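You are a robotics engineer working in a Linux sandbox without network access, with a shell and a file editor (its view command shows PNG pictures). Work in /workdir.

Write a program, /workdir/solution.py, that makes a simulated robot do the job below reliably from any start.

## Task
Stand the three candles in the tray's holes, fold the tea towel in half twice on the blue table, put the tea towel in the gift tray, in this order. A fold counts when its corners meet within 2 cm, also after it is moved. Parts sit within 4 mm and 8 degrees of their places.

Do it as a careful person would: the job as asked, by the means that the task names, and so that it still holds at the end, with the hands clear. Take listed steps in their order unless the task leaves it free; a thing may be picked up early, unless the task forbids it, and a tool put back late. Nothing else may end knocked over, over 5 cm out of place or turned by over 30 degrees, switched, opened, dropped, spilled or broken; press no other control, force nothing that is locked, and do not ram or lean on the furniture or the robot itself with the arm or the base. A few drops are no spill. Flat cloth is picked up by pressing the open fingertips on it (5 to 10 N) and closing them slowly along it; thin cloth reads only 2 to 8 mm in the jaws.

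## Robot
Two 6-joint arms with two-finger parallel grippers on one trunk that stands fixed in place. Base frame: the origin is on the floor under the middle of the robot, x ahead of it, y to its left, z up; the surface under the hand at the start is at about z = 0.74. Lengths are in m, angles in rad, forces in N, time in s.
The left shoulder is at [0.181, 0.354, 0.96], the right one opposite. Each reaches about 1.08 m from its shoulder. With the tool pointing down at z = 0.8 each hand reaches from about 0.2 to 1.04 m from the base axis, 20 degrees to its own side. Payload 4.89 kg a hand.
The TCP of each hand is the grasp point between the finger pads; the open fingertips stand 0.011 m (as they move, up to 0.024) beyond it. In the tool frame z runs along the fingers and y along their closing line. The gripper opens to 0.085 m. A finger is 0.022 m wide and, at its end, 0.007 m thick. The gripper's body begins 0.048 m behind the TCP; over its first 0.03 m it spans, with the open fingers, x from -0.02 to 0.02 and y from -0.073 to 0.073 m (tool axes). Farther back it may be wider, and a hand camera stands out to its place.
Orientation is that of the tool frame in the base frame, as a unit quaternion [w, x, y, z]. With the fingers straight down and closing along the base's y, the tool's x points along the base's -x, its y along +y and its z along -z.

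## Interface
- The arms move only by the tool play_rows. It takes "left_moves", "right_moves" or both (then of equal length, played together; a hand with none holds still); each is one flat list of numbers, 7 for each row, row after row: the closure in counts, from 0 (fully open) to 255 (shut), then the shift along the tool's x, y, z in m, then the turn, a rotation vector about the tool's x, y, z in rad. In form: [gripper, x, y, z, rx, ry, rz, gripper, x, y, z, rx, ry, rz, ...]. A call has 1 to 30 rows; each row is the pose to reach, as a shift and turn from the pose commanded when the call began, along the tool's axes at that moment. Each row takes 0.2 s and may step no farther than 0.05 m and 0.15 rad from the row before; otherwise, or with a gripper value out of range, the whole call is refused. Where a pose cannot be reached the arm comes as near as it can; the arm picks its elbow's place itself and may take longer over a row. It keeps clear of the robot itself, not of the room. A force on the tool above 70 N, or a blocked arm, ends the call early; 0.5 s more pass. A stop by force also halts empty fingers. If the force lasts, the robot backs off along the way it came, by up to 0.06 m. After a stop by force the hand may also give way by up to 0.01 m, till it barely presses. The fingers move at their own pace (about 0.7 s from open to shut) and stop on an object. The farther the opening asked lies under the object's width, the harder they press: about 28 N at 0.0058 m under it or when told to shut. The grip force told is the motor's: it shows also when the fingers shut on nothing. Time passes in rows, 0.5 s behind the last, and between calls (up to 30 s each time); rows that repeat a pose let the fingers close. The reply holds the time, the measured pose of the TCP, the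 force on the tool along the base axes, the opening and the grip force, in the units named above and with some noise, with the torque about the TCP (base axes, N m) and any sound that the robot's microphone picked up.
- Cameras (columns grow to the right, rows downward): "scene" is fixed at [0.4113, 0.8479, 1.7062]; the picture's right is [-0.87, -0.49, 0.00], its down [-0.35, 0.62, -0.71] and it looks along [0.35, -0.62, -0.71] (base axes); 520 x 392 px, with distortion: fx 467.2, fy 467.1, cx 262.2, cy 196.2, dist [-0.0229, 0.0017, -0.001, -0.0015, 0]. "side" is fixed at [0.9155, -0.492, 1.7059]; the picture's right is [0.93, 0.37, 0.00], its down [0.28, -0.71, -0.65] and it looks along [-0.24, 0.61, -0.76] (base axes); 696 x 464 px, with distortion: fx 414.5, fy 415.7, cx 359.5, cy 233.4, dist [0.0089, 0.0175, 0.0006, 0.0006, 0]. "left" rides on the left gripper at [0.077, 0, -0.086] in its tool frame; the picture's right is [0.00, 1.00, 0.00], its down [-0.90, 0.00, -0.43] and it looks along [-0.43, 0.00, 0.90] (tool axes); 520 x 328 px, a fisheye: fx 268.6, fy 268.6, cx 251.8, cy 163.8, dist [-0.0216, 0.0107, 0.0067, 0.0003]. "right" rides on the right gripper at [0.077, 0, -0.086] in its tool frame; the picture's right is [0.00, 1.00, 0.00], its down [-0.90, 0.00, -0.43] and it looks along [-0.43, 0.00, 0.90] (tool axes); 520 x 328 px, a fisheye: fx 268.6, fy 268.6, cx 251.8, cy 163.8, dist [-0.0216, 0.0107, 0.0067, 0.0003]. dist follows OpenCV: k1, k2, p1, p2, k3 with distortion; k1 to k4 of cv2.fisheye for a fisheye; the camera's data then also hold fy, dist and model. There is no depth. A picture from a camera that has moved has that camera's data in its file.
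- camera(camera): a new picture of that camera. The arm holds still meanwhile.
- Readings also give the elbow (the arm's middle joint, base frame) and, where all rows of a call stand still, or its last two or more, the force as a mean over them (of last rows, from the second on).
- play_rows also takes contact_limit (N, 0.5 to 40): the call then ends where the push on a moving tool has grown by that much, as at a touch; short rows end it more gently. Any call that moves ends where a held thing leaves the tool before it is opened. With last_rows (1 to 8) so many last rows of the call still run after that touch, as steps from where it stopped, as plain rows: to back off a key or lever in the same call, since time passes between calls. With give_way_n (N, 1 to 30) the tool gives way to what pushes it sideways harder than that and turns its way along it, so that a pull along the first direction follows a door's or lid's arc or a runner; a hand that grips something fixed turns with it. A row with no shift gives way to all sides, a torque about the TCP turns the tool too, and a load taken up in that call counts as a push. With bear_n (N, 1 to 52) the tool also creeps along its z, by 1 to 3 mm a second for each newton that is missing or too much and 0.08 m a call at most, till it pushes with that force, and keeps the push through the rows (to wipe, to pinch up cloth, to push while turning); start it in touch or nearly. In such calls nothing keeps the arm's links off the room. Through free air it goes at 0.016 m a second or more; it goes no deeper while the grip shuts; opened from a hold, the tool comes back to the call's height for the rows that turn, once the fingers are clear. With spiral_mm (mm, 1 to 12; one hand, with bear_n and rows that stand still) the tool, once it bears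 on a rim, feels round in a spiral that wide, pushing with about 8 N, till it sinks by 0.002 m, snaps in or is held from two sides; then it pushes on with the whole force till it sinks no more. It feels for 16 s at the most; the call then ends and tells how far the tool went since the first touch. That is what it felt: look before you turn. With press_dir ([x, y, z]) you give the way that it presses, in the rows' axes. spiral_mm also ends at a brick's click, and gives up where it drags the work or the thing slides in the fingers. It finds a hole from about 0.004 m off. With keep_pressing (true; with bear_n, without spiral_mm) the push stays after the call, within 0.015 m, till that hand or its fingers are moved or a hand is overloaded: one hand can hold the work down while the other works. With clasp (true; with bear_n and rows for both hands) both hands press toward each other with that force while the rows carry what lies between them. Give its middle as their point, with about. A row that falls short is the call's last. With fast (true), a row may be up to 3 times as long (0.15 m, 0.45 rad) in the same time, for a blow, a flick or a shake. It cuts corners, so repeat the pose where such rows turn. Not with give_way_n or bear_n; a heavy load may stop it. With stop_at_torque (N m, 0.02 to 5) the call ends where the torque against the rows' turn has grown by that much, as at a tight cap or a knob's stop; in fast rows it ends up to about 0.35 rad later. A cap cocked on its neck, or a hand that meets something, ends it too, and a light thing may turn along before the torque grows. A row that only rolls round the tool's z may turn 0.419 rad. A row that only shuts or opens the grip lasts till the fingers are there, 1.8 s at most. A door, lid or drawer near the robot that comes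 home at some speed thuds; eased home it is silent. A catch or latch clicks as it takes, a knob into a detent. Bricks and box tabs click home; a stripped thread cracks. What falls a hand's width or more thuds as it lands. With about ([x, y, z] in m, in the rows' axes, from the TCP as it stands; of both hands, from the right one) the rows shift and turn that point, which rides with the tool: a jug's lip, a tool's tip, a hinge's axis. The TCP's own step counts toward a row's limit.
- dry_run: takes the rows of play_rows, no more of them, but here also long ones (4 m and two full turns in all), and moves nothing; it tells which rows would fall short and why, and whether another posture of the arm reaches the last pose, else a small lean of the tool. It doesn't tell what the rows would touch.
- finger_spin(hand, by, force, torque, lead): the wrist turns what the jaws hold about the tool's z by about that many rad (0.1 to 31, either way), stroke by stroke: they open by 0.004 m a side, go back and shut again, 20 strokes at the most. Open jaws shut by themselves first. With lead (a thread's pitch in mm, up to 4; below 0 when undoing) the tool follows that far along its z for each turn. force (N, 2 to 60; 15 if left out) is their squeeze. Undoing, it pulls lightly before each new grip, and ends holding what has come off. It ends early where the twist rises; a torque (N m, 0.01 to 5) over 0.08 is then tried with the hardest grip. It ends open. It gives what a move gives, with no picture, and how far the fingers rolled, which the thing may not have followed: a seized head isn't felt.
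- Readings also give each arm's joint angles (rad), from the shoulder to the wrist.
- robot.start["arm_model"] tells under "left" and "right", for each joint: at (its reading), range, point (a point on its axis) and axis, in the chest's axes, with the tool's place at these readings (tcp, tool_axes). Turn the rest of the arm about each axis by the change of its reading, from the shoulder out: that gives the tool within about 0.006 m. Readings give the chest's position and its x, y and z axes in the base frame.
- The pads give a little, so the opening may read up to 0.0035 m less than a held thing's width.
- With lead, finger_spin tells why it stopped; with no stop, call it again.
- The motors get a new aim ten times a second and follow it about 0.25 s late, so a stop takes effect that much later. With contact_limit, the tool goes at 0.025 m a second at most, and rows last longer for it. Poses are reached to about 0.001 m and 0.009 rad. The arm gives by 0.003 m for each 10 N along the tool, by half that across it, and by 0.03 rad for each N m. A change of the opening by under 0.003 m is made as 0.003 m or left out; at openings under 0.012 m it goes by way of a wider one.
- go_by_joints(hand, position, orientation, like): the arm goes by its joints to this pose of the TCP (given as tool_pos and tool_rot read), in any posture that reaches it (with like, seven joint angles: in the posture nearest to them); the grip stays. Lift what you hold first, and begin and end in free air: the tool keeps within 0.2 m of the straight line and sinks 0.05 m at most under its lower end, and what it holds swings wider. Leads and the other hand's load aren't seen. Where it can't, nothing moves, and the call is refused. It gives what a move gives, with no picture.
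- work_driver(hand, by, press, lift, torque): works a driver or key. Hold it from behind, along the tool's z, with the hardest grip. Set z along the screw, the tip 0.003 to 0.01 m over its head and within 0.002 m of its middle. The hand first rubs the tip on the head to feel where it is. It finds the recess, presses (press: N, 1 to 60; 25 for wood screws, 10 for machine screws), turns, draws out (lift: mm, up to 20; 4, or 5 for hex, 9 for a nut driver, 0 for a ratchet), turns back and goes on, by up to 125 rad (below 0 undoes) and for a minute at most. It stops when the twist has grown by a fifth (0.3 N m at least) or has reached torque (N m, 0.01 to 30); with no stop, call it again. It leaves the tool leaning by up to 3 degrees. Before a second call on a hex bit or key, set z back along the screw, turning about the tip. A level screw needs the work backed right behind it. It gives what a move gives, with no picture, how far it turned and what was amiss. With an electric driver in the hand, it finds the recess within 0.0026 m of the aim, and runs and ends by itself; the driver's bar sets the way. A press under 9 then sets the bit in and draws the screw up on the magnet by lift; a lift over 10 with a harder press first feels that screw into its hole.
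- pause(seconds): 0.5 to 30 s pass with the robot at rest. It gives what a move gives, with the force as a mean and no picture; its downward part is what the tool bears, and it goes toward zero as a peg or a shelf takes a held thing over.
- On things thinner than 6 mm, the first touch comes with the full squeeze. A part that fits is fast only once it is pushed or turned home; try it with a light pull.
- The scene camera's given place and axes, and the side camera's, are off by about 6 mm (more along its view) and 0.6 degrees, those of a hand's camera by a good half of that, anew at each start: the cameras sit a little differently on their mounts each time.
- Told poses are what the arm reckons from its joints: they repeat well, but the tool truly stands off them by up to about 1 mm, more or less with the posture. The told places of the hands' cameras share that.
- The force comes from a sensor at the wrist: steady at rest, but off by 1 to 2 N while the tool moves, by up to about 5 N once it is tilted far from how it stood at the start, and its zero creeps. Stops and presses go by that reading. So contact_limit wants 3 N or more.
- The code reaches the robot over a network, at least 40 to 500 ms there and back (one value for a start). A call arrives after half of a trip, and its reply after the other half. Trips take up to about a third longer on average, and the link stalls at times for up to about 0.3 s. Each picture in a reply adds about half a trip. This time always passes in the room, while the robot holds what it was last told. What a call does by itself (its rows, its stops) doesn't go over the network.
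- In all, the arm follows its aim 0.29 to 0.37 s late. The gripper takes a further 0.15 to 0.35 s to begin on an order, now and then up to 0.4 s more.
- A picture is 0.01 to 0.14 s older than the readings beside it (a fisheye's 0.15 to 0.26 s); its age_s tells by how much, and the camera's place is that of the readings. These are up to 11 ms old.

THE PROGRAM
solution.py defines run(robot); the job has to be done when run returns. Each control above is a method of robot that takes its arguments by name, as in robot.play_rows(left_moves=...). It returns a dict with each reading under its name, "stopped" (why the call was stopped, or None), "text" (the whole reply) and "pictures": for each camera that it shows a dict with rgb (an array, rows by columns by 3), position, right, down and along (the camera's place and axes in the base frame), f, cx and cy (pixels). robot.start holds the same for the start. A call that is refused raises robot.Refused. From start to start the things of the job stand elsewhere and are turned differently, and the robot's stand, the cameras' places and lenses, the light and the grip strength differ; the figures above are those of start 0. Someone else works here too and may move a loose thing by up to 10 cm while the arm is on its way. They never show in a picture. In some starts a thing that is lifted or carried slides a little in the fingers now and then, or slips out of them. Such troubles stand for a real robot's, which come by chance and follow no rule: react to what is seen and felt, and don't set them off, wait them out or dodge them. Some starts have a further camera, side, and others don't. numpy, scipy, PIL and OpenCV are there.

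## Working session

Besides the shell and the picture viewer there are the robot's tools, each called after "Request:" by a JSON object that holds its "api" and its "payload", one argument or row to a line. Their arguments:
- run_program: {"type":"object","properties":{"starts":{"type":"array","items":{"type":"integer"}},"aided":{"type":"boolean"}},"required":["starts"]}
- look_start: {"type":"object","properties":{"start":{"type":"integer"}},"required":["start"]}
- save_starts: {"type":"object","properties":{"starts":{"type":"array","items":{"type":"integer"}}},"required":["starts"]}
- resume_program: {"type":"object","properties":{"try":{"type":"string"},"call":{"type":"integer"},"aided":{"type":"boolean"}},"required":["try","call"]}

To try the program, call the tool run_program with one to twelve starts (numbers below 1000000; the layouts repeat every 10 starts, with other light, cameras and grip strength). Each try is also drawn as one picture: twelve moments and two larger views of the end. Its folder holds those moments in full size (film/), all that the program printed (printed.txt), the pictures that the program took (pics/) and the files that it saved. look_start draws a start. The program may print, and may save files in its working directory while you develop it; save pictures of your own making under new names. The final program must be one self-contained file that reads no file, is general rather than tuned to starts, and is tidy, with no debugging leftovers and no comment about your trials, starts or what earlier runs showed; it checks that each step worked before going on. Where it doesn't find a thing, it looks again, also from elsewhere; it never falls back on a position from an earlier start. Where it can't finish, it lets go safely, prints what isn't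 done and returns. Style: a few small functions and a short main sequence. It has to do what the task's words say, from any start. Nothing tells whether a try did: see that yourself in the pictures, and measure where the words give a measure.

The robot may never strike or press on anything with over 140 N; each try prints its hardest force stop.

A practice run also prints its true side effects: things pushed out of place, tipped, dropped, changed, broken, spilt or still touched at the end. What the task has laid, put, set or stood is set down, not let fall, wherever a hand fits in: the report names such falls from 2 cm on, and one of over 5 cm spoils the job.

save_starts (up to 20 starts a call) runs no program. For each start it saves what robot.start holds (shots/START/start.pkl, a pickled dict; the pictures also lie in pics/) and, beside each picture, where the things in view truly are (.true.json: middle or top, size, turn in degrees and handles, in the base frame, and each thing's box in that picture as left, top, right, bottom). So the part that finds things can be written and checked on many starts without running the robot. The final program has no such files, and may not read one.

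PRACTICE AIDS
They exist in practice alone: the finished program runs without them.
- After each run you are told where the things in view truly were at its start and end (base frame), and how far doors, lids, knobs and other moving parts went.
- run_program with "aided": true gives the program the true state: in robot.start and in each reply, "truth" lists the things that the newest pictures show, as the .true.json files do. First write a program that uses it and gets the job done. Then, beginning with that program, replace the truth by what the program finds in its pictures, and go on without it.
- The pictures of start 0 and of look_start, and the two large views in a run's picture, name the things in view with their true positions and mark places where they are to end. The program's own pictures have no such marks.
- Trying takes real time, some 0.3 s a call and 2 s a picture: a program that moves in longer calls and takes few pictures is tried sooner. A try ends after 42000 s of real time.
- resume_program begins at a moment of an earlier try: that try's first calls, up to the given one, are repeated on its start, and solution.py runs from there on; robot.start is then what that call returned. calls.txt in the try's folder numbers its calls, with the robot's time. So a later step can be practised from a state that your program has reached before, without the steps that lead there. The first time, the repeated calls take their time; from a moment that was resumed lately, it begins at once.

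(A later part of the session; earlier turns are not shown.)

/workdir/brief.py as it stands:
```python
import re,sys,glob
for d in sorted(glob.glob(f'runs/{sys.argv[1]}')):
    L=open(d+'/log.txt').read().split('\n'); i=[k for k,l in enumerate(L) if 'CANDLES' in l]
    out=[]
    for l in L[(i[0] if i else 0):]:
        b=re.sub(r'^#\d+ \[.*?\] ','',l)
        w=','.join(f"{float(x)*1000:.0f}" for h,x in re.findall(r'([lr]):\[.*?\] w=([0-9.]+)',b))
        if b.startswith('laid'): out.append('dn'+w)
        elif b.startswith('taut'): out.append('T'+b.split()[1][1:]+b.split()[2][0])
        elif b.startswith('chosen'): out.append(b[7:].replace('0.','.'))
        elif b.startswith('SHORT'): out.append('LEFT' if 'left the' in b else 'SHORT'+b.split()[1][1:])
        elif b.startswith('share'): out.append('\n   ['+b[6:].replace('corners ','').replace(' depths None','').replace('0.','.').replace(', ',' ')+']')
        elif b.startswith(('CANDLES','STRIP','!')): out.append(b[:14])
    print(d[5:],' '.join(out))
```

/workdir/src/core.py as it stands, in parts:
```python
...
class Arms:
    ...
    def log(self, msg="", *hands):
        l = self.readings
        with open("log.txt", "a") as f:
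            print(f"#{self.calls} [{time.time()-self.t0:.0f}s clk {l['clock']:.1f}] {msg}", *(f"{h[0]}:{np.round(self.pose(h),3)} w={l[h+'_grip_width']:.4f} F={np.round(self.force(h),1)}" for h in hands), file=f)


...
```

Request:
{"api": "run_program", "payload": {
  "starts": [74,75,76,77,78,79,80,81,82,83,91,90],
  "aided": true
}}

```text
start 74: the program ran to its end; ended at 562 s after 276 calls; force stops 0; side effects: none; picture: runs/013_start74/film.png
truly, at the start (base frame, m): amber candle middle [0.827, 0.371, 0.775], turned -161.0 degrees; amber candle middle [0.921, 0.363, 0.775], turned -11.0 degrees; amber candle middle [0.768, 0.184, 0.775], turned -103.0 degrees; tea towel middle [0.946, 0.028, 0.765], its own corners [[1.045, 0.14, 0.741], [0.991, 0.003, 0.741], [0.846, -0.046, 0.741], [0.916, 0.082, 0.798]], 22% lying open; blue table top [1.03, -0.03, 0.74], turned -90.0 degrees; gift tray top [0.875, -0.365, 0.745], turned -90.0 degrees
truly, at the end (base frame, m): amber candle middle [0.898, 0.41, 0.775], turned -165.0 degrees; amber candle middle [0.921, 0.363, 0.775], turned -11.0 degrees; amber candle middle [1.06, -0.438, 0.78], turned -144.0 degrees; tea towel middle [0.864, -0.064, 0.743], its own corners [[0.748, -0.152, 0.746], [0.754, -0.147, 0.741], [0.751, -0.15, 0.743], [0.748, -0.149, 0.745]], 26% lying open; blue table top [1.03, -0.03, 0.74], turned -90.0 degrees; gift tray top [0.875, -0.365, 0.745], turned -90.0 degrees; gift tray middle [0.915, -0.365, 0.76], turned -90.0 degrees

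start 75: the program ran to its end; ended at 519 s after 235 calls; force stops 0; side effects: none; picture: runs/013_start75/film.png
truly, at the start (base frame, m): amber candle middle [0.794, 0.244, 0.775], turned 112.0 degrees; amber candle middle [0.681, 0.401, 0.775], turned 148.0 degrees; amber candle middle [0.9, 0.286, 0.775], turned -167.0 degrees; tea towel middle [0.816, 0.042, 0.763], its own corners [[0.943, 0.12, 0.741], [0.861, -0.001, 0.741], [0.704, -0.03, 0.741], [0.783, 0.123, 0.758]], 23% lying open; blue table top [0.93, -0.03, 0.74], turned -90.0 degrees; gift tray top [0.775, -0.365, 0.745], turned -90.0 degrees
truly, at the end (base frame, m): amber candle middle [0.964, -0.436, 0.78], turned 69.0 degrees; amber candle middle [0.964, -0.362, 0.78], turned 90.0 degrees; amber candle middle [0.962, -0.288, 0.78], turned 145.0 degrees; tea towel middle [0.763, -0.358, 0.751], its own corners [[0.66, -0.441, 0.746], [0.636, -0.421, 0.768], [0.669, -0.476, 0.751], [0.654, -0.367, 0.754]], 27% lying open; blue table top [0.93, -0.03, 0.74], turned -90.0 degrees; gift tray top [0.779, -0.365, 0.745], turned -90.0 degrees; gift tray middle [0.819, -0.365, 0.76], turned -90.0 degrees

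start 76: the program ran to its end; ended at 383 s after 181 calls; force stops 0; side effects: none; picture: runs/013_start76/film.png
truly, at the start (base frame, m): amber candle middle [0.86, 0.249, 0.775], turned -47.0 degrees; amber candle middle [0.982, 0.296, 0.775], turned 72.0 degrees; amber candle middle [0.778, 0.225, 0.775], turned -70.0 degrees; tea towel middle [0.774, -0.097, 0.763], its own corners [[0.892, -0.006, 0.741], [0.829, -0.137, 0.741], [0.655, -0.161, 0.741], [0.755, -0.02, 0.774]], 24% lying open; blue table top [0.93, -0.13, 0.74], turned -90.0 degrees; gift tray top [0.775, -0.465, 0.745], turned -90.0 degrees
truly, at the end (base frame, m): amber candle middle [0.96, -0.465, 0.78], turned -99.0 degrees; amber candle middle [0.958, -0.391, 0.78], turned 22.0 degrees; amber candle middle [0.959, -0.538, 0.78], turned -119.0 degrees; tea towel middle [0.74, -0.165, 0.747], its own corners [[0.612, -0.23, 0.745], [0.636, -0.227, 0.741], [0.616, -0.23, 0.741], [0.615, -0.222, 0.745]], 24% lying open; blue table top [0.93, -0.13, 0.74], turned -90.0 degrees; gift tray top [0.775, -0.465, 0.745], turned -90.0 degrees; gift tray middle [0.815, -0.465, 0.76], turned -90.0 degrees

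start 77: the program ran to its end; ended at 472 s after 188 calls; force stops 0; side effects: none; picture: runs/013_start77/film.png
truly, at the start (base frame, m): amber candle middle [0.839, 0.218, 0.775], turned 136.0 degrees; amber candle middle [0.713, 0.262, 0.775], turned 138.0 degrees; amber candle middle [0.827, 0.316, 0.775], turned -84.0 degrees; tea towel middle [0.836, 0.011, 0.764], its own corners [[0.957, 0.085, 0.741], [0.861, -0.041, 0.741], [0.731, -0.012, 0.741], [0.823, 0.062, 0.79]], 23% lying open; blue table top [0.98, -0.08, 0.74], turned -90.0 degrees; gift tray top [0.825, -0.415, 0.745], turned -90.0 degrees; gift tray middle [0.865, -0.415, 0.76], turned -90.0 degrees
truly, at the end (base frame, m): amber candle middle [1.01, -0.414, 0.78], turned 99.0 degrees; amber candle middle [1.01, -0.49, 0.78], turned 91.0 degrees; amber candle middle [1.011, -0.342, 0.78], turned -156.0 degrees; tea towel middle [0.823, 0.256, 0.752], its own corners [[0.769, 0.296, 0.741], [0.867, 0.078, 0.741], [0.72, 0.151, 0.754], [0.848, 0.51, 0.741]], 39% lying open; blue table top [0.98, -0.08, 0.74], turned -90.0 degrees; gift tray top [0.825, -0.415, 0.745], turned -90.0 degrees

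start 78: the program ran to its end; ended at 484 s after 226 calls; force stops 0; side effects: none; picture: runs/013_start78/film.png
truly, at the start (base frame, m): amber candle middle [0.829, 0.578, 0.775], turned 94.0 degrees; amber candle middle [0.913, 0.55, 0.775], turned 41.0 degrees; amber candle middle [0.778, 0.49, 0.775], turned 105.0 degrees; tea towel middle [0.855, 0.067, 0.762], its own corners [[0.979, 0.164, 0.741], [0.894, 0.039, 0.741], [0.728, 0.017, 0.741], [0.807, 0.142, 0.768]], 23% lying open; blue table top [0.98, 0.07, 0.74], turned -90.0 degrees; gift tray top [0.825, -0.265, 0.745], turned -90.0 degrees
truly, at the end (base frame, m): amber candle middle [1.01, -0.264, 0.78], turned 29.0 degrees; amber candle middle [1.011, -0.191, 0.78], turned -16.0 degrees; amber candle middle [1.009, -0.34, 0.78], turned 42.0 degrees; tea towel middle [0.813, -0.263, 0.751], its own corners [[0.699, -0.359, 0.746], [0.703, -0.341, 0.748], [0.686, -0.348, 0.748], [0.722, -0.333, 0.751]], 26% lying open; blue table top [0.98, 0.07, 0.74], turned -90.0 degrees; gift tray top [0.825, -0.265, 0.745], turned -90.0 degrees; gift tray middle [0.865, -0.265, 0.76], turned -90.0 degrees

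start 79: the program ran to its end; ended at 386 s after 180 calls; force stops 0; side effects: none; picture: runs/013_start79/film.png
truly, at the start (base frame, m): amber candle middle [0.64, 0.277, 0.775], turned 176.0 degrees; amber candle middle [1.047, 0.446, 0.775], turned -91.0 degrees; amber candle middle [0.898, 0.38, 0.775], turned 147.0 degrees; tea towel middle [0.75, 0.089, 0.763], its own corners [[0.891, 0.159, 0.741], [0.775, 0.043, 0.741], [0.642, 0.102, 0.741], [0.65, 0.223, 0.741]], 27% lying open; blue table top [0.93, 0.07, 0.74], turned -90.0 degrees; gift tray top [0.775, -0.265, 0.745], turned -90.0 degrees
truly, at the end (base frame, m): amber candle middle [0.959, -0.338, 0.78], turned 130.0 degrees; amber candle middle [0.959, -0.191, 0.78], turned -136.0 degrees; amber candle middle [0.958, -0.265, 0.78], turned 101.0 degrees; tea towel middle [0.757, 0.036, 0.743], its own corners [[0.638, -0.038, 0.744], [0.646, -0.055, 0.749], [0.645, -0.053, 0.741], [0.642, -0.038, 0.752]], 26% lying open; blue table top [0.93, 0.07, 0.74], turned -90.0 degrees; gift tray top [0.775, -0.265, 0.745], turned -90.0 degrees; gift tray middle [0.815, -0.265, 0.76], turned -90.0 degrees

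start 80: the program ran to its end; ended at 453 s after 214 calls; force stops 0; side effects: none; picture: runs/013_start80/film.png
truly, at the start (base frame, m): amber candle middle [0.885, 0.536, 0.775], turned 33.0 degrees; amber candle middle [0.749, 0.362, 0.775], turned -16.0 degrees; amber candle middle [0.906, 0.397, 0.775], turned 48.0 degrees; tea towel middle [0.901, 0.202, 0.765], its own corners [[1.019, 0.278, 0.741], [0.942, 0.158, 0.741], [0.789, 0.153, 0.741], [0.863, 0.262, 0.792]], 23% lying open; blue table top [0.98, 0.12, 0.74], turned -90.0 degrees; gift tray top [0.825, -0.215, 0.745], turned -90.0 degrees
truly, at the end (base frame, m): amber candle middle [1.01, -0.14, 0.78], turned -22.0 degrees; amber candle middle [1.008, -0.289, 0.78], turned -67.0 degrees; amber candle middle [1.011, -0.214, 0.78], turned 0.0 degrees; tea towel middle [0.809, -0.22, 0.751], its own corners [[0.706, -0.31, 0.746], [0.682, -0.289, 0.756], [0.722, -0.326, 0.758], [0.683, -0.295, 0.763]], 26% lying open; blue table top [0.98, 0.12, 0.74], turned -90.0 degrees; gift tray top [0.825, -0.215, 0.745], turned -90.0 degrees; gift tray middle [0.865, -0.215, 0.76], turned -90.0 degrees

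start 81: the program ran to its end; ended at 493 s after 190 calls; force stops 0; side effects: none; picture: runs/013_start81/film.png
truly, at the start (base frame, m): amber candle middle [0.776, -0.135, 0.775], turned -27.0 degrees; amber candle middle [0.883, -0.255, 0.775], turned -168.0 degrees; amber candle middle [0.828, -0.33, 0.775], turned 164.0 degrees; tea towel middle [0.634, -0.41, 0.765], its own corners [[0.774, -0.461, 0.741], [0.638, -0.466, 0.741], [0.543, -0.347, 0.746], [0.672, -0.269, 0.741]], 25% lying open; blue table top [0.707, -0.608, 0.74], turned -135.0 degrees; gift tray top [0.361, -0.735, 0.745], turned -135.0 degrees; gift tray middle [0.389, -0.764, 0.76], turned -135.0 degrees
truly, at the end (base frame, m): amber candle middle [0.492, -0.867, 0.78], turned -103.0 degrees; amber candle middle [0.545, -0.814, 0.78], turned 175.0 degrees; amber candle middle [0.44, -0.918, 0.78], turned 101.0 degrees; tea towel middle [0.961, -0.385, 0.749], its own corners [[0.835, -0.171, 0.753], [1.079, -0.564, 0.762], [0.923, -0.577, 0.741], [0.841, -0.37, 0.753]], 36% lying open; blue table top [0.707, -0.608, 0.74], turned -135.0 degrees; gift tray top [0.361, -0.735, 0.745], turned -135.0 degrees

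start 82: the program ran to its end; ended at 562 s after 257 calls; force stops 0; side effects: none; picture: runs/013_start82/film.png
truly, at the start (base frame, m): amber candle middle [0.776, 0.403, 0.775], turned -129.0 degrees; amber candle middle [0.91, 0.201, 0.775], turned -69.0 degrees; amber candle middle [0.666, 0.258, 0.775], turned 165.0 degrees; tea towel middle [0.846, 0.015, 0.764], its own corners [[0.977, 0.08, 0.741], [0.869, -0.035, 0.741], [0.717, -0.025, 0.741], [0.857, 0.107, 0.764]], 23% lying open; blue table top [0.93, -0.03, 0.74], turned -90.0 degrees; gift tray top [0.775, -0.365, 0.745], turned -90.0 degrees
truly, at the end (base frame, m): amber candle middle [0.96, -0.291, 0.78], turned 176.0 degrees; amber candle middle [0.961, -0.365, 0.78], turned -114.0 degrees; amber candle middle [0.961, -0.439, 0.78], turned 116.0 degrees; tea towel middle [0.766, -0.361, 0.752], its own corners [[0.658, -0.435, 0.748], [0.649, -0.423, 0.748], [0.634, -0.433, 0.759], [0.66, -0.446, 0.752]], 25% lying open; blue table top [0.93, -0.03, 0.74], turned -90.0 degrees; gift tray top [0.775, -0.365, 0.745], turned -90.0 degrees; gift tray middle [0.815, -0.365, 0.76], turned -90.0 degrees

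start 83: the program ran to its end; ended at 479 s after 195 calls; force stops 0; side effects: none; picture: runs/013_start83/film.png
truly, at the start (base frame, m): amber candle middle [0.85, 0.51, 0.775], turned -94.0 degrees; amber candle middle [0.977, 0.351, 0.775], turned 175.0 degrees; amber candle middle [0.702, 0.506, 0.775], turned 164.0 degrees; tea towel middle [0.73, 0.155, 0.764], its own corners [[0.851, 0.257, 0.741], [0.782, 0.121, 0.741], [0.623, 0.076, 0.741], [0.681, 0.262, 0.751]], 27% lying open; blue table top [0.93, 0.07, 0.74], turned -90.0 degrees; gift tray top [0.775, -0.265, 0.745], turned -90.0 degrees
truly, at the end (base frame, m): amber candle middle [0.959, -0.191, 0.78], turned -142.0 degrees; amber candle middle [0.959, -0.265, 0.78], turned 133.0 degrees; amber candle middle [0.961, -0.338, 0.78], turned 104.0 degrees; tea towel middle [0.884, 0.164, 0.744], its own corners [[0.92, 0.358, 0.772], [0.916, -0.071, 0.758], [0.712, -0.063, 0.744], [0.754, 0.291, 0.743]], 66% lying open; blue table top [0.93, 0.07, 0.74], turned -90.0 degrees; gift tray top [0.775, -0.265, 0.745], turned -90.0 degrees

start 91: the program ran to its end; ended at 486 s after 184 calls; force stops 0; side effects: none; picture: runs/013_start91/film.png
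truly, at the start (base frame, m): amber candle middle [0.776, -0.135, 0.775], turned -27.0 degrees; amber candle middle [0.883, -0.255, 0.775], turned -168.0 degrees; amber candle middle [0.828, -0.33, 0.775], turned 164.0 degrees; tea towel middle [0.634, -0.41, 0.765], its own corners [[0.774, -0.461, 0.741], [0.638, -0.466, 0.741], [0.543, -0.347, 0.746], [0.672, -0.269, 0.741]], 25% lying open; blue table top [0.707, -0.608, 0.74], turned -135.0 degrees; gift tray top [0.361, -0.735, 0.745], turned -135.0 degrees; gift tray middle [0.389, -0.764, 0.76], turned -135.0 degrees
truly, at the end (base frame, m): amber candle middle [0.439, -0.92, 0.78], turned -98.0 degrees; amber candle middle [0.544, -0.815, 0.78], turned 142.0 degrees; amber candle middle [0.49, -0.867, 0.78], turned 107.0 degrees; tea towel middle [0.579, -0.398, 0.753], its own corners [[0.506, -0.629, 0.751], [0.624, -0.209, 0.76], [0.699, -0.294, 0.741], [0.602, -0.393, 0.764]], 27% lying open; blue table top [0.707, -0.608, 0.74], turned -135.0 degrees; gift tray top [0.361, -0.736, 0.745], turned -135.0 degrees

start 90: the program ran to its end; ended at 491 s after 200 calls; force stops 0; side effects: none; picture: runs/013_start90/film.png
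truly, at the start (base frame, m): amber candle middle [0.885, 0.536, 0.775], turned 33.0 degrees; amber candle middle [0.749, 0.362, 0.775], turned -16.0 degrees; amber candle middle [0.906, 0.397, 0.775], turned 48.0 degrees; tea towel middle [0.901, 0.202, 0.765], its own corners [[1.019, 0.278, 0.741], [0.942, 0.158, 0.741], [0.789, 0.153, 0.741], [0.863, 0.262, 0.792]], 23% lying open; blue table top [0.98, 0.12, 0.74], turned -90.0 degrees; gift tray top [0.825, -0.215, 0.745], turned -90.0 degrees
truly, at the end (base frame, m): amber candle middle [1.01, -0.14, 0.78], turned -21.0 degrees; amber candle middle [1.01, -0.288, 0.78], turned -65.0 degrees; amber candle middle [1.009, -0.215, 0.78], turned -1.0 degrees; tea towel middle [0.819, -0.217, 0.75], its own corners [[0.722, -0.296, 0.755], [0.683, -0.279, 0.748], [0.682, -0.287, 0.761], [0.716, -0.289, 0.75]], 26% lying open; blue table top [0.98, 0.12, 0.74], turned -90.0 degrees; gift tray top [0.825, -0.215, 0.745], turned -90.0 degrees; gift tray middle [0.865, -0.215, 0.76], turned -90.0 degrees
```

```bash
cd /workdir; python3 brief.py '013_*' | cut -c1-150
```

```text
013_start74 CANDLES False 
   [.23 [] ] l0:.60/1 dn2 
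   [.37 [] ] l0:.54/35 r2:.58/100 T.419T dn4,4 
   [.70 [.96 .88] ] El3:.88/3 r2:.96/6 T.407T dn3,2 
   [.85 [.99 .97 .81] FLAT] T.476T dn2,3 STRIP depths [ !VARIANT 0.03  dn4 dn4 dn0 dn0 dn0 dn0
013_start75 CANDLES True 
   [.22 [] ] l0:.54/9 dn4 
   [.42 [.97 .7] ] l0:.70/30 r2:.97/9 T.578F dn4,0 
   [.22 [] ] l2:.55/7 dn4 
   [.27 [] ] l3:.47/3 dn4 
   [.28 [.72] ] l3:.59/38 r1:.60/67 T.425T dn6,3 
   [.53 [.93] ] El0:.93/1 r1:.54/9 T.398T dn2,3 
   [.81 [.97 .73 .71] FLAT] El3:.71/18 r2:.97/8 T.410T dn3,2 
   [.82 [.85 .84 .8] FLAT] T.458T dn4,3 STRIP depths [ !VARIANT 0.03  dn5 dn5 dn4 dn4 dn3 dn3
013_start76 CANDLES True 
   [.25 [] ] l0:.49/14 dn4 
   [.39 [.77] ] l0:.50/37 r2:.60/6 T.484T dn3,3 
   [.58 [.9 .85] ] El3:.85/4 r2:.60/4 T.380T dn3,4 
   [.82 [.97 .79] FLAT] T.474T dn2,2 STRIP depths [ !VARIANT 0.08  dn4 dn4 LEFT dn0 dn0 dn0 dn0
013_start77 CANDLES True 
   [.23 [] ] l0:.51/1 dn2 
   [.31 [] ] l0:.60/9 r2:.48/41 T.452T dn4,11 
   [.61 [.88 .72 .71] ] El3:.88/5 r2:.72/28 T.405T dn2,5 
   [.67 [.82 .76] ] l0:.82/5 dn3 
   [.43 [.93] ] l0:.48/18 r2:.93/1 T.513T dn3,2 
   [.55 [.91 .79] ] El3:.91/5 r2:.60/5 T.406T dn3,3 
   [.42 [.84] ] l1:.84/4 dn3 
   [.45 [] ] l1:.53/4 r3:.27/40 T.427T dn3,4 
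   [.56 [.98 .82] ] El1:.48/43 r0:.98/1 T.393T dn4,3 
   [.44 [.82 .72] ] l3:.82/3 dn3 
   [.41 [] ]
013_start78 CANDLES True 
   [.24 [] ] l0:.57/2 dn0 
   [.26 [] ] l0:.60/4 dn0 
   [.27 [] ] l0:.60/2 dn2 
   [.48 [.99 .7] ] l0:.70/31 r2:.99/2 T.506T dn4,3 
   [.55 [.98 .85] ] El3:.85/2 r2:.55/36 T.379T dn3,3 
   [.77 [.97 .86] FLAT] El0:.86/5 r1:.97/3 T.419T dn2,3 
   [.79 [.95 .87 .74] FLAT] T.470T dn3,3 STRIP depths [ !VARIANT 0.08  dn4 dn3 dn3 dn4 dn3 dn3
013_start79 CANDLES True 
   [.26 [.92] ] l3:.92/4 dn3 
   [.53 [.83] ] l3:.49/4 r2:.60/144 T.415T dn3,3 
   [.65 [.95 .83] ] El0:.95/2 r1:.40/41 T.380T dn2,3 
   [.80 [.92 .75 .72] FLAT] T.475T dn2,3 STRIP depths [ !VARIANT 0.03  dn4 dn4 SHORT.012 LEFT dn0 dn0 dn0 dn0
013_start80 CANDLES True 
   [.23 [] ] l0:.49/12 dn3 
   [.48 [.78] ] El0:.47/49 r2:.78/96 T.397T dn3,4 
   [.51 [.94] ] El3:.94/4 r2:.58/5 T.387T dn3,4 
   [.60 [.93] ] El0:.93/1 r1:.43/9 T.390T dn2,3 
   [.74 [.8] ] El3:.80/3 r2:.55/34 T.374T dn2,4 
   [.80 [.91 .86] FLAT] T.472T dn3,3 STRIP depths [ !VARIANT 0.08  dn4 dn5 dn7 dn7 dn7 dn7
013_start81 CANDLES True 
   [.25 [.76] ] l3:.76/2 dn2 
   [.45 [] ] l3:.60/38 r1:.50/37 T.471T dn4,3 
   [.53 [.96 .91] ] l3:.52/24 dn3 
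   [.43 [.87] ] l3:.54/11 r1:.87/28 T.472T dn4,3 
   [.55 [.97 .95] ] r2:.97/3 dn2 
   [.43 [.84] ] l0:.35/41 r2:.84/3 T.473T dn2,2 
   [.58 [] ] l0:.47/43 dn4 
   [.37 [] ] l0:.60/47 r2:.54/18 T.404T dn4,3 
   [.48 [.8 .71] ] El0:.41/70 r1:.80/9 T.414T dn2,3 
   [.38 [] ] l0:.58/3 SHORT.354 SHORT.498 SHORT.351 SHORT.465 SHORT.348 SHORT.434 dn0 
   [.38 [] ]
013_start82 CANDLES True 
   [.24 [] ] l0:.50/33 dn13 
   [.41 [.98] ] l0:.98/8 r1:.51/120 T.442T dn3,6 
   [.64 [.88 .86] ] El3:.88/3 r2:.25/6 T.332T dn3,5 
   [.49 [.71] ] l0:.71/12 dn2 
   [.37 [.87] ] l0:.25/46 r2:.87/1 T.457T dn5,3 
   [.57 [.94 .78 .76] ] El0:.13/29 r1:.78/3 T.335T dn6,3 
   [.61 [.8 .76 .75] ] El3:.76/2 r2:.80/4 T.398T dn3,2 
   [.80 [.81 .77] ] El0:.45/4 r1:.81/3 T.390T dn2,4 
   [.76 [.96 .92 .88] FLAT] T.472T dn3,3 STRIP depths [ !VARIANT 0.08  dn4 dn4 dn4 dn4 dn4 dn4
013_start83 CANDLES True 
   [.25 [] ] l0:.47/6 dn2 
   [.34 [.74] ] l0:.47/49 r2:.74/1 T.324T dn5,2 
   [.43 [.97] ] l3:.97/4 dn3 
   [.42 [.83] ] l3:.46/49 r1:.83/35 T.436T dn3,3 
   [.54 [.95 .95] ] El3:.39/52 r2:.95/1 T.345T dn5,2 
   [.71 [.7] ] El0:.56/5 r1:.70/3 T.397T dn2,3 
   [.74 [.78] ] El3:.78/3 r2:.49/32 T.363T dn2,4 
   [.64 [.86 .83] ] l0:.86/4 dn2 
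   [.44 [.75 .73] ] l0:.53/3 r2:.75/45 T.458T dn3,4 
   [.55 [.79 .73] ] El0:.34/62 r1:.73/2 T.355T dn5,3 
   [.67 [.93] ]
013_start90 CANDLES True 
   [.23 [] ] l0:.48/9 dn3 
   [.33 [] ] l0:.47/52 r1:.46/49 T.368T dn3,5 
   [.68 [.92] ] El3:.92/1 r2:.25/52 T.352T dn3,5 
   [.76 [.92 .87] FLAT] T.473T dn3,3 STRIP depths [ !VARIANT 0.03  dn4 dn4 dn4 dn4 dn0 dn0
013_start91 CANDLES True 
   [.26 [.76] ] l3:.76/5 dn2 
   [.42 [.71] ] l3:.60/38 r1:.51/3 T.435T dn4,3 
   [.43 [.98] ] l3:.53/10 dn4 
   [.37 [.9 .83 .79 .7] ] l3:.60/3 r1:.83/4 T.449T dn3,2 
   [.33 [.93] ] r0:.93/5 dn2 
   [.35 [.88] ] l2:.88/98 r0:.50/31 T.390T dn6,3 
   [.52 [.84] ] l2:.60/77 dn3 
   [.39 [.85] ] l2:.60/68 r3:.85/43 T.409T dn4,4 
   [.38 [.74 .73] ] l2:.74/9 SHORT.349 SHORT.491 SHORT.343 SHORT.456 SHORT.336 SHORT.424 dn0 
   [.38 [.76 .74] ] l2:.74/12 r0:.76/1 SHORT.347 SHORT.499 SHORT.341 SHORT.468 SHORT.336 SHORT.438 T.552F dn0,3 
   [.27 [] ] r0:.52/66 dn4 
   [.26 [.77] ]
```

```bash
cd /workdir; cat > stages.py <<'EOF'
import re,sys,glob
pat=sys.argv[2]
for d in sorted(glob.glob(f'runs/{sys.argv[1]}')):
    out=[]
    for l in open(d+'/log.txt'):
        m=re.match(r'#(\d+) \[.*?\] == ([\w .]+): (\[\[.*\]\]) open (\S+) top (\S+) pairs (.*)',l)
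        if m and re.fullmatch(pat,m[2].split()[0]):
            c=eval(m[3]); p=eval(m[6])
            out.append(f"  {m[1]:>3} {m[2]:9} "+' '.join(f"{a:4},{b:4},{z:<3}" for a,b,z in c)+(f" max {p[-1]}" if p[-1]<200 else f" two {p[0]} {p[1]}"))
        elif '!' in l: out.append('  '+l.split('] ',1)[1].strip())
    if out: print(d[5:]); print('\n'.join(out))
EOF
python3 stages.py '013_*' 'laid1|strip|clasp|laid2|fold2|tray'
```

```text
013_start74
  210 laid1      250,-159,2   -240,-161,2   -243,-158,0    248,-150,0   two 5 9
  218 strip      246,   2,2   -242,   4,2   -244,   7,0    244,  10,0   two 4 8
  !VARIANT 0.03 0.012 [0.11 0.06]
  231 clasp      199,  21,2   -193,  22,2   -195,  26,0    198,  29,0   two 5 8
  237 laid2      -77,-194,5    -72,-186,0    -75,-189,2    -74,-192,4   max 11
  244 fold2      -77,-192,5    -72,-186,0    -75,-189,2    -74,-192,4   max 9
  260 tray 0.11  212,-208,5    217,-202,0    214,-205,2    215,-208,4   max 9
  276 tray 0.06  212,-208,5    217,-202,0    214,-205,2    215,-208,4   max 9
013_start75
  169 laid1      248,-153,0   -232,-156,2   -222,-156,0    218,   0,4   two 10 156
  177 strip      242,   1,0   -238,   8,2   -228,   8,0    211, 152,2   two 10 154
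  !VARIANT 0.03 0.012 [0.06 0.11]
  190 clasp      197,  24,0   -200,  30,3   -198,  29,0    166, 171,5   two 4 150
  196 laid2      -88,-190,3    -76,-186,0    -81,-189,1      9,-198,9   max 98
  203 fold2      -88,-190,3    -76,-187,0    -81,-189,1      9,-198,9   max 98
  219 tray 0.06  -97,-197,7    -90,-204,5   -104,-191,6     -8,-209,10  max 98
  235 tray 0.11  -79,-202,5    -59,-226,27  -114,-193,10    -5,-208,13  max 110
013_start76
  114 laid1      247,-159,1   -242,-159,3   -252,-155,0    241,-152,0   two 9 11
  122 strip      248,   7,1   -238,   5,3   -247,   8,0    242,  14,0   two 9 10
  !VARIANT 0.08 0.0 [0.06 0.11]
  135 clasp      218,  36,1   -199,  31,4   -217,  37,0    212,  40,0   two 7 19
  141 laid2      -70,-217,4    -65,-194,0    -70,-213,0    -61,-215,4   max 24
  148 fold2      -70,-217,4    -65,-194,0    -70,-214,0    -61,-215,4   max 24
  165 tray 0.06  234,-248,4    237,-224,0    234,-244,0    242,-245,4   max 25
  181 tray 0.11  234,-248,4    237,-224,0    234,-244,0    242,-245,4   max 25
013_start78
  160 laid1      250,-154,0   -241,-155,1   -244,-157,2    241,-158,1   two 4 10
  168 strip      249,   7,0   -242,   4,1   -245,   2,2    240,   3,1   two 4 10
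  !VARIANT 0.08 0.0 [0.06 0.11]
  181 clasp      222,  26,0   -196,  22,1   -195,  21,4    208,  22,2   two 3 15
  187 laid2      -82,-216,0    -86,-175,1    -82,-172,0    -87,-197,1   max 44
  194 fold2      -82,-216,0    -86,-175,1    -82,-172,0    -87,-197,1   max 44
  210 tray 0.06  -89,-211,5    -97,-178,5    -90,-190,5    -91,-196,7   max 34
  226 tray 0.11  -96,-212,5    -78,-208,7    -85,-225,7    -70,-189,10  max 39
013_start79
  113 laid1      248,-155,0   -243,-158,0   -245,-159,1    243,-158,7   two 2 9
  121 strip      244,   8,0   -245,   6,0   -246,   5,1    238,   5,6   two 2 9
  !VARIANT 0.03 0.012 [0.06 0.11]
  134 clasp      196,  30,0   -198,  24,0   -199,  23,1    191,  26,6   two 2 9
  140 laid2      -65,-194,3    -81,-183,8    -80,-185,0    -64,-194,10  max 21
  147 fold2      -65,-194,3    -81,-184,8    -80,-185,0    -64,-193,10  max 20
  164 tray 0.06  226,-222,3    209,-214,8    211,-215,0    226,-218,11  max 19
  180 tray 0.11  226,-222,3    209,-214,8    211,-215,0    226,-218,11  max 19
013_start80
  148 laid1      247,-156,2   -237,-159,4   -247,-155,0    246,-155,0   two 2 11
  156 strip      246,  -7,2   -237, -11,3   -247,  -7,0    245,  -7,0   two 2 11
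  !VARIANT 0.08 0.0 [0.11 0.06]
  169 clasp      217,  22,2   -191,  12,3   -200,  15,0    225,  26,2   two 9 10
  175 laid2      -82,-212,0    -69,-194,0    -74,-194,1    -62,-231,1   max 39
  182 fold2      -82,-212,0    -69,-194,0    -74,-194,1    -62,-231,1   max 39
  198 tray 0.11  -86,-211,5    -50,-216,5    -91,-195,5    -64,-225,24  max 46
  214 tray 0.06  -95,-202,5    -74,-226,15  -111,-186,17   -80,-225,22  max 55
013_start82
  191 laid1      248,-156,0   -242,-154,0   -246,-161,1    245,-159,4   two 6 8
  199 strip      246,   4,0   -244,   9,0   -248,   2,1    243,   3,4   two 5 8
  !VARIANT 0.08 0.012 [0.06 0.11]
  212 clasp      215,  30,0   -215,  33,0   -219,  27,1    212,  27,4   two 6 7
  218 laid2      -81,-204,1    -79,-198,1    -86,-198,0    -81,-204,5   max 9
  225 fold2      -82,-201,1    -79,-195,1    -87,-195,0    -82,-202,5   max 10
  241 tray 0.06  -77,-212,8    -80,-211,7    -80,-214,5    -76,-212,13  max 9
  257 tray 0.11  -71,-204,7    -59,-214,7    -69,-228,18   -82,-202,11  max 30
013_start90
  134 laid1      247,-161,4   -244,-160,3   -250,-153,0    243,-161,0   two 6 10
  142 strip      245, -19,4   -242, -12,3   -248,  -5,0    241, -19,0   two 6 10
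  !VARIANT 0.03 0.012 [0.11 0.06]
  155 clasp      200,   8,4   -216,  17,3   -229,  26,0    197,   7,0   two 5 16
  161 laid2      -56,-195,9    -57,-198,0    -49,-221,0    -56,-194,3   max 28
  168 fold2      -56,-195,9    -57,-198,0    -49,-220,0    -56,-193,3   max 28
  184 tray 0.11  -82,-192,13   -64,-227,7    -73,-228,20   -75,-193,9   max 40
  200 tray 0.06  -82,-188,14   -65,-227,7    -73,-228,20   -75,-194,9   max 43
```

```bash
cd /workdir && ls && wc -l src/*.py exp.py && cat build.sh && cat src/core.py
```

```text
brief.py
build.sh
dev.py
dev2.py
exp.py
exp_probe.py
kin_check.py
mock.py
mont.py
pics
rig.py
runs
shots
solution.py
src
src_011
stages.py
start0
t1.py
t10.py
t11.py
t12.py
t13.py
t14.py
t15.py
t2.py
t3.py
t4.py
t5.py
t6.py
t7.py
t8.py
t9.py
  307 src/candles.py
  226 src/core.py
  175 src/scene.py
  335 src/towel.py
  131 src/towelsee.py
  112 src/view.py
  171 exp.py
 1457 total
#!/bin/bash
cd /workdir; cat src/core.py src/view.py src/scene.py src/candles.py src/towelsee.py src/towel.py ${1:-exp.py} > solution.py; python3 -c "import runpy; runpy.run_path('solution.py')"
import time, pickle
import itertools
import re

import cv2
import numpy as np
from scipy import ndimage, optimize, spatial
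from scipy.spatial.transform import Rotation
np.set_printoptions(precision=4, suppress=True)

HANDS = ("left", "right")
OTHER = {"left": "right", "right": "left"}
SIDE = {"left": 1, "right": -1}
TABLE_Z = 0.74
JAW_SPAN = 0.085
CAMERA_MOUNT = np.array([0.077, 0.0, -0.086])
WRIST_OFFSET = 0.134  # from the plane in which the arm bends, towards the other arm


def unit(v):
    return np.asarray(v, float) / np.linalg.norm(v)


def wrap(angle, period=2 * np.pi):
    return (angle + period / 2) % period - period / 2


def heading(v):
    return np.arctan2(v[1], v[0])


def towards(angle):
    return np.array([np.cos(angle), np.sin(angle)])


def across(v):
    return np.array([-v[1], v[0]])


def pose_at(place, yaw, tilt=0.0, roll=0.0):
    """The fingers close at right angles to the direction yaw; they lean towards it by tilt and to its left by roll."""
    return np.array([*place, yaw, tilt, roll])


def axes(pose):
    return Rotation.from_euler("ZXY", [pose[3], pose[5], np.pi - pose[4]]).as_matrix()


def arm_base(hand):
    return np.array([0.06, 0.42 * SIDE[hand], 0.96])


def bearing(hand, xy):
    return heading(np.asarray(xy)[:2] - arm_base(hand)[:2])


def distance_to(hand, xy):
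    return np.linalg.norm(np.asarray(xy)[..., :2] - arm_base(hand)[:2], axis=-1)


def near_bearing(hand, xy, yaw, period=2 * np.pi):
    """The same direction (or line, with a period of pi) as yaw, with the wrist turned least."""
    return bearing(hand, xy) + wrap(yaw - bearing(hand, xy), period)


def swing(hand, xy):
    """The direction in which the arm stretches when its wrist is above xy."""
    x, y = np.moveaxis(xy[..., :2] - arm_base(hand)[:2], -1, 0)
    return np.arctan2(y, x) + SIDE[hand] * np.arcsin(np.minimum(WRIST_OFFSET / np.hypot(x, y), 1))


def spare_reach(hand, pose):
    """How far the arm is from being stretched out or doubled up; negative where it can't take the pose."""
    tool = axes(pose)
    wrist = pose[:3] - 0.242 * tool[:, 2]
    normal = np.append(across(towards(swing(hand, wrist))), 0)
    link = np.cross(tool[:, 2], normal)
    roll = np.arctan2(normal @ tool[:, 0], normal @ tool[:, 1])
    if abs(roll) > 2.95 or np.linalg.norm(link) < 0.3:
        return -1.0
    forearm_end = wrist - 0.1 * unit(link) - arm_base(hand)
    return min(0.817 - np.sqrt(max(forearm_end @ forearm_end - WRIST_OFFSET ** 2, 0)), distance_to(hand, wrist) - 0.25)


def arm_gap(places):
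    """How far the arms keep apart, seen from above, with the hands at these places; negative where they cross."""
    gaps = []
    for hand in HANDS:
        x, y = np.moveaxis(places[OTHER[hand]][..., :2] - places[hand][..., :2], -1, 0)
        cos, sin = towards(swing(hand, places[hand]))
        gaps.append(np.where(x * cos + y * sin > 0, np.hypot(x, y), SIDE[hand] * (x * sin - y * cos)))
    return np.minimum(*gaps)


def within_reach(hand, pose):
    """This pose, drawn in towards the shoulder as far as the arm's reach needs."""
    inwards = np.r_[-towards(bearing(hand, pose)), 0, 0, 0, 0]
    nearer = (pose + shift * inwards for shift in np.arange(0, 0.3, 0.004))
    return next((near for near in nearer if spare_reach(hand, near) > 0.008), pose)


def rest_pose(hand, direction=0.0):
    """Out of the other arm's way: in this direction from the hand's own shoulder, or straight ahead of it."""
    direction = SIDE[hand] * max(SIDE[hand] * direction, 0.1)
    return pose_at((*(arm_base(hand)[:2] + 0.5 * towards(direction)), TABLE_Z + 0.3), direction)


class Arms:
    """Moves the hands along straight lines and keeps the newest readings."""

    def __init__(self, robot):
        self.robot, self.readings = robot, robot.start
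        self.aim = {hand: self.pose(hand) for hand in HANDS}
        self.jaws = {hand: (0.0 if self.readings[hand + "_grip_force"] > 8 else min(self.width(hand), JAW_SPAN)) for hand in HANDS}
        self.commanded = {hand: self.frame(hand) for hand in HANDS}
        self.t0 = time.time()
        self.truth = robot.start.get("truth")
        self.calls = 0
        self.tag = ""
        self.rest = {hand: rest_pose(hand) for hand in HANDS}
        self.mount = {}

    def frame(self, hand):
        w, x, y, z = self.readings[hand + "_tool_rot"]
        return np.array(self.readings[hand + "_tool_pos"]), Rotation.from_quat([x, y, z, w]).as_matrix()

    def pose(self, hand):
        place, tool = self.frame(hand)
        yaw, roll, pitch = Rotation.from_matrix(tool).as_euler("ZXY")
        return pose_at(place, near_bearing(hand, place, yaw), wrap(np.pi - pitch), roll)

    def width(self, hand):
        return self.readings[hand + "_grip_width"]

    def force(self, hand):
        return np.array(self.readings.get(hand + "_mean force", self.readings[hand + "_wrist_force"]))

    def play(self, rows, **options):
        """rows: for each hand a list of (pose, opening). Returns why the call stopped, if it did."""
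        moves = {}
        for hand, steps in rows.items():
            place, tool = self.commanded[hand]
            moves[hand + "_moves"] = [
                float(number) for pose, opening in steps
                for number in (round(255 * (1 - opening / JAW_SPAN)), *(tool.T @ (pose[:3] - place)),
                               *Rotation.from_matrix(tool.T @ axes(pose)).as_rotvec())]
        self.readings = self.robot.play_rows(**moves, **options)
        self.calls += 1
        for hand, steps in rows.items():
            self.aim[hand], self.jaws[hand] = steps[-1]
            self.commanded[hand] = self.aim[hand][:3], axes(self.aim[hand])
            place, tool = self.frame(hand)
            off = np.linalg.norm(place - self.aim[hand][:3])
            if off > 0.0012 or np.abs(tool - self.commanded[hand][1]).max() > 0.008:
                self.aim[hand], self.commanded[hand] = self.pose(hand), (place, tool)
            if not options and (off > 0.012 or self.readings["stopped"]):  # dev
                self.log(f"SHORT {off:.3f} {self.readings['stopped']} " + self.text(), hand)  # dev
        return self.readings["stopped"]

    def move(self, paths, speed=0.24, jaws=None, cloth=False, **options):
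        """Takes each hand through its poses, all in step; jaws: openings to take on the way.
        With cloth, it goes on where the robot stops for a lost load: one layer reads like none."""
        paths = {hand: np.vstack([self.aim[hand], path]) for hand, path in paths.items()}
        legs = max(len(path) for path in paths.values())
        paths = {hand: np.vstack([path] + [path[-1]] * (legs - len(path))) for hand, path in paths.items()}
        steps = np.abs(np.diff(list(paths.values()), axis=1))
        cost = np.maximum(np.linalg.norm(steps[..., :3], axis=2) / (0.2 * speed),
                          np.linalg.norm(steps[..., 3:], axis=2) / 0.145).max(axis=0)
        counts = np.ceil(cost + 1e-6).astype(int)
        opening = {**self.jaws, **(jaws or {})}
        rows = {hand: [(path[k] + (path[k + 1] - path[k]) * (i + 1) / n, opening[hand])
                       for k, n in enumerate(counts) for i in range(n)] for hand, path in paths.items()}
        for first in range(0, counts.sum(), 30):
            stopped = self.play({hand: steps[first:first + 30] for hand, steps in rows.items()}, **options)
            if stopped and cloth and "left the tool" in stopped:
                done = first + int(re.search(r"row (\d+)", self.readings["text"])[1])
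                rest = {hand: [pose for pose, _ in steps[min(done, len(steps) - 1):]] for hand, steps in rows.items()}
                return self.move(rest, speed, jaws, cloth, **options)
            if stopped:
                return stopped
        return None

    def grip(self, openings, rows=1, **options):
        """Brings the jaws to these openings in so many rows."""
        return self.play({hand: [(self.aim[hand], w) for w in np.linspace(self.jaws[hand], opening, rows + 1)[1:]]
                          for hand, opening in openings.items()}, **options)

    def look(self, hand):
        """A new view from this hand's camera; the first one also finds how the camera sits on its mount."""
        reply = self.robot.camera(camera=hand)
        picture, (place, tool) = reply["pictures"][hand], self.frame(hand)
        if hand not in self.mount and self.width(hand) > 0.08:
            error, clarity = mount_error(View(picture), place, tool, self.width(hand))
            if clarity > 0.5:
                self.mount[hand] = error
        view = View(picture, tool @ self.mount.get(hand, np.zeros(3)))
        view.hide_fingers(place, tool, self.width(hand))
        self.calls += 1  # dev
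        self.truth = reply.get("truth") or self.truth  # dev
        ok, png = cv2.imencode(".png", picture["rgb"])  # dev
        with open("views.pkl", "ab") as f:  # dev
            pickle.dump(dict(call=self.calls, hand=hand, pic={**picture, "rgb": png}, shift=view.position - picture["position"], truth=reply.get("truth"), poses={h: self.pose(h) for h in HANDS}, widths={h: self.width(h) for h in HANDS}, tag=self.tag), f)  # dev
        return view

    def text(self):
        return " | ".join(l for l in self.readings["text"].split("\n") if not l.startswith(("left", "right", "chest", "clock")))

    def thing(self, name):
        return [x for x in self.truth if x["name"] == name]

    def log(self, msg="", *hands):
        l = self.readings
        with open("log.txt", "a") as f:
            print(f"#{self.calls} [{time.time()-self.t0:.0f}s clk {l['clock']:.1f}] {msg}", *(f"{h[0]}:{np.round(self.pose(h),3)} w={l[h+'_grip_width']:.4f} F={np.round(self.force(h),1)}" for h in hands), file=f)


def view_pose(hand, target, distance, yaw=None, slant=0.2, offset=0.2):
    """The steepest reachable pose whose camera has the target in the clear part of its picture."""
    yaw = bearing(hand, target) if yaw is None else yaw
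    for slant in np.arange(slant, 1.2, 0.05):
        pose = pose_at(target, yaw, slant - offset)
        sight = np.array([*(np.sin(slant) * towards(yaw)), -np.cos(slant)])
        pose[:3] = target - distance * sight - axes(pose) @ CAMERA_MOUNT
        if spare_reach(hand, pose) > 0.02:
            return pose
    return None
```

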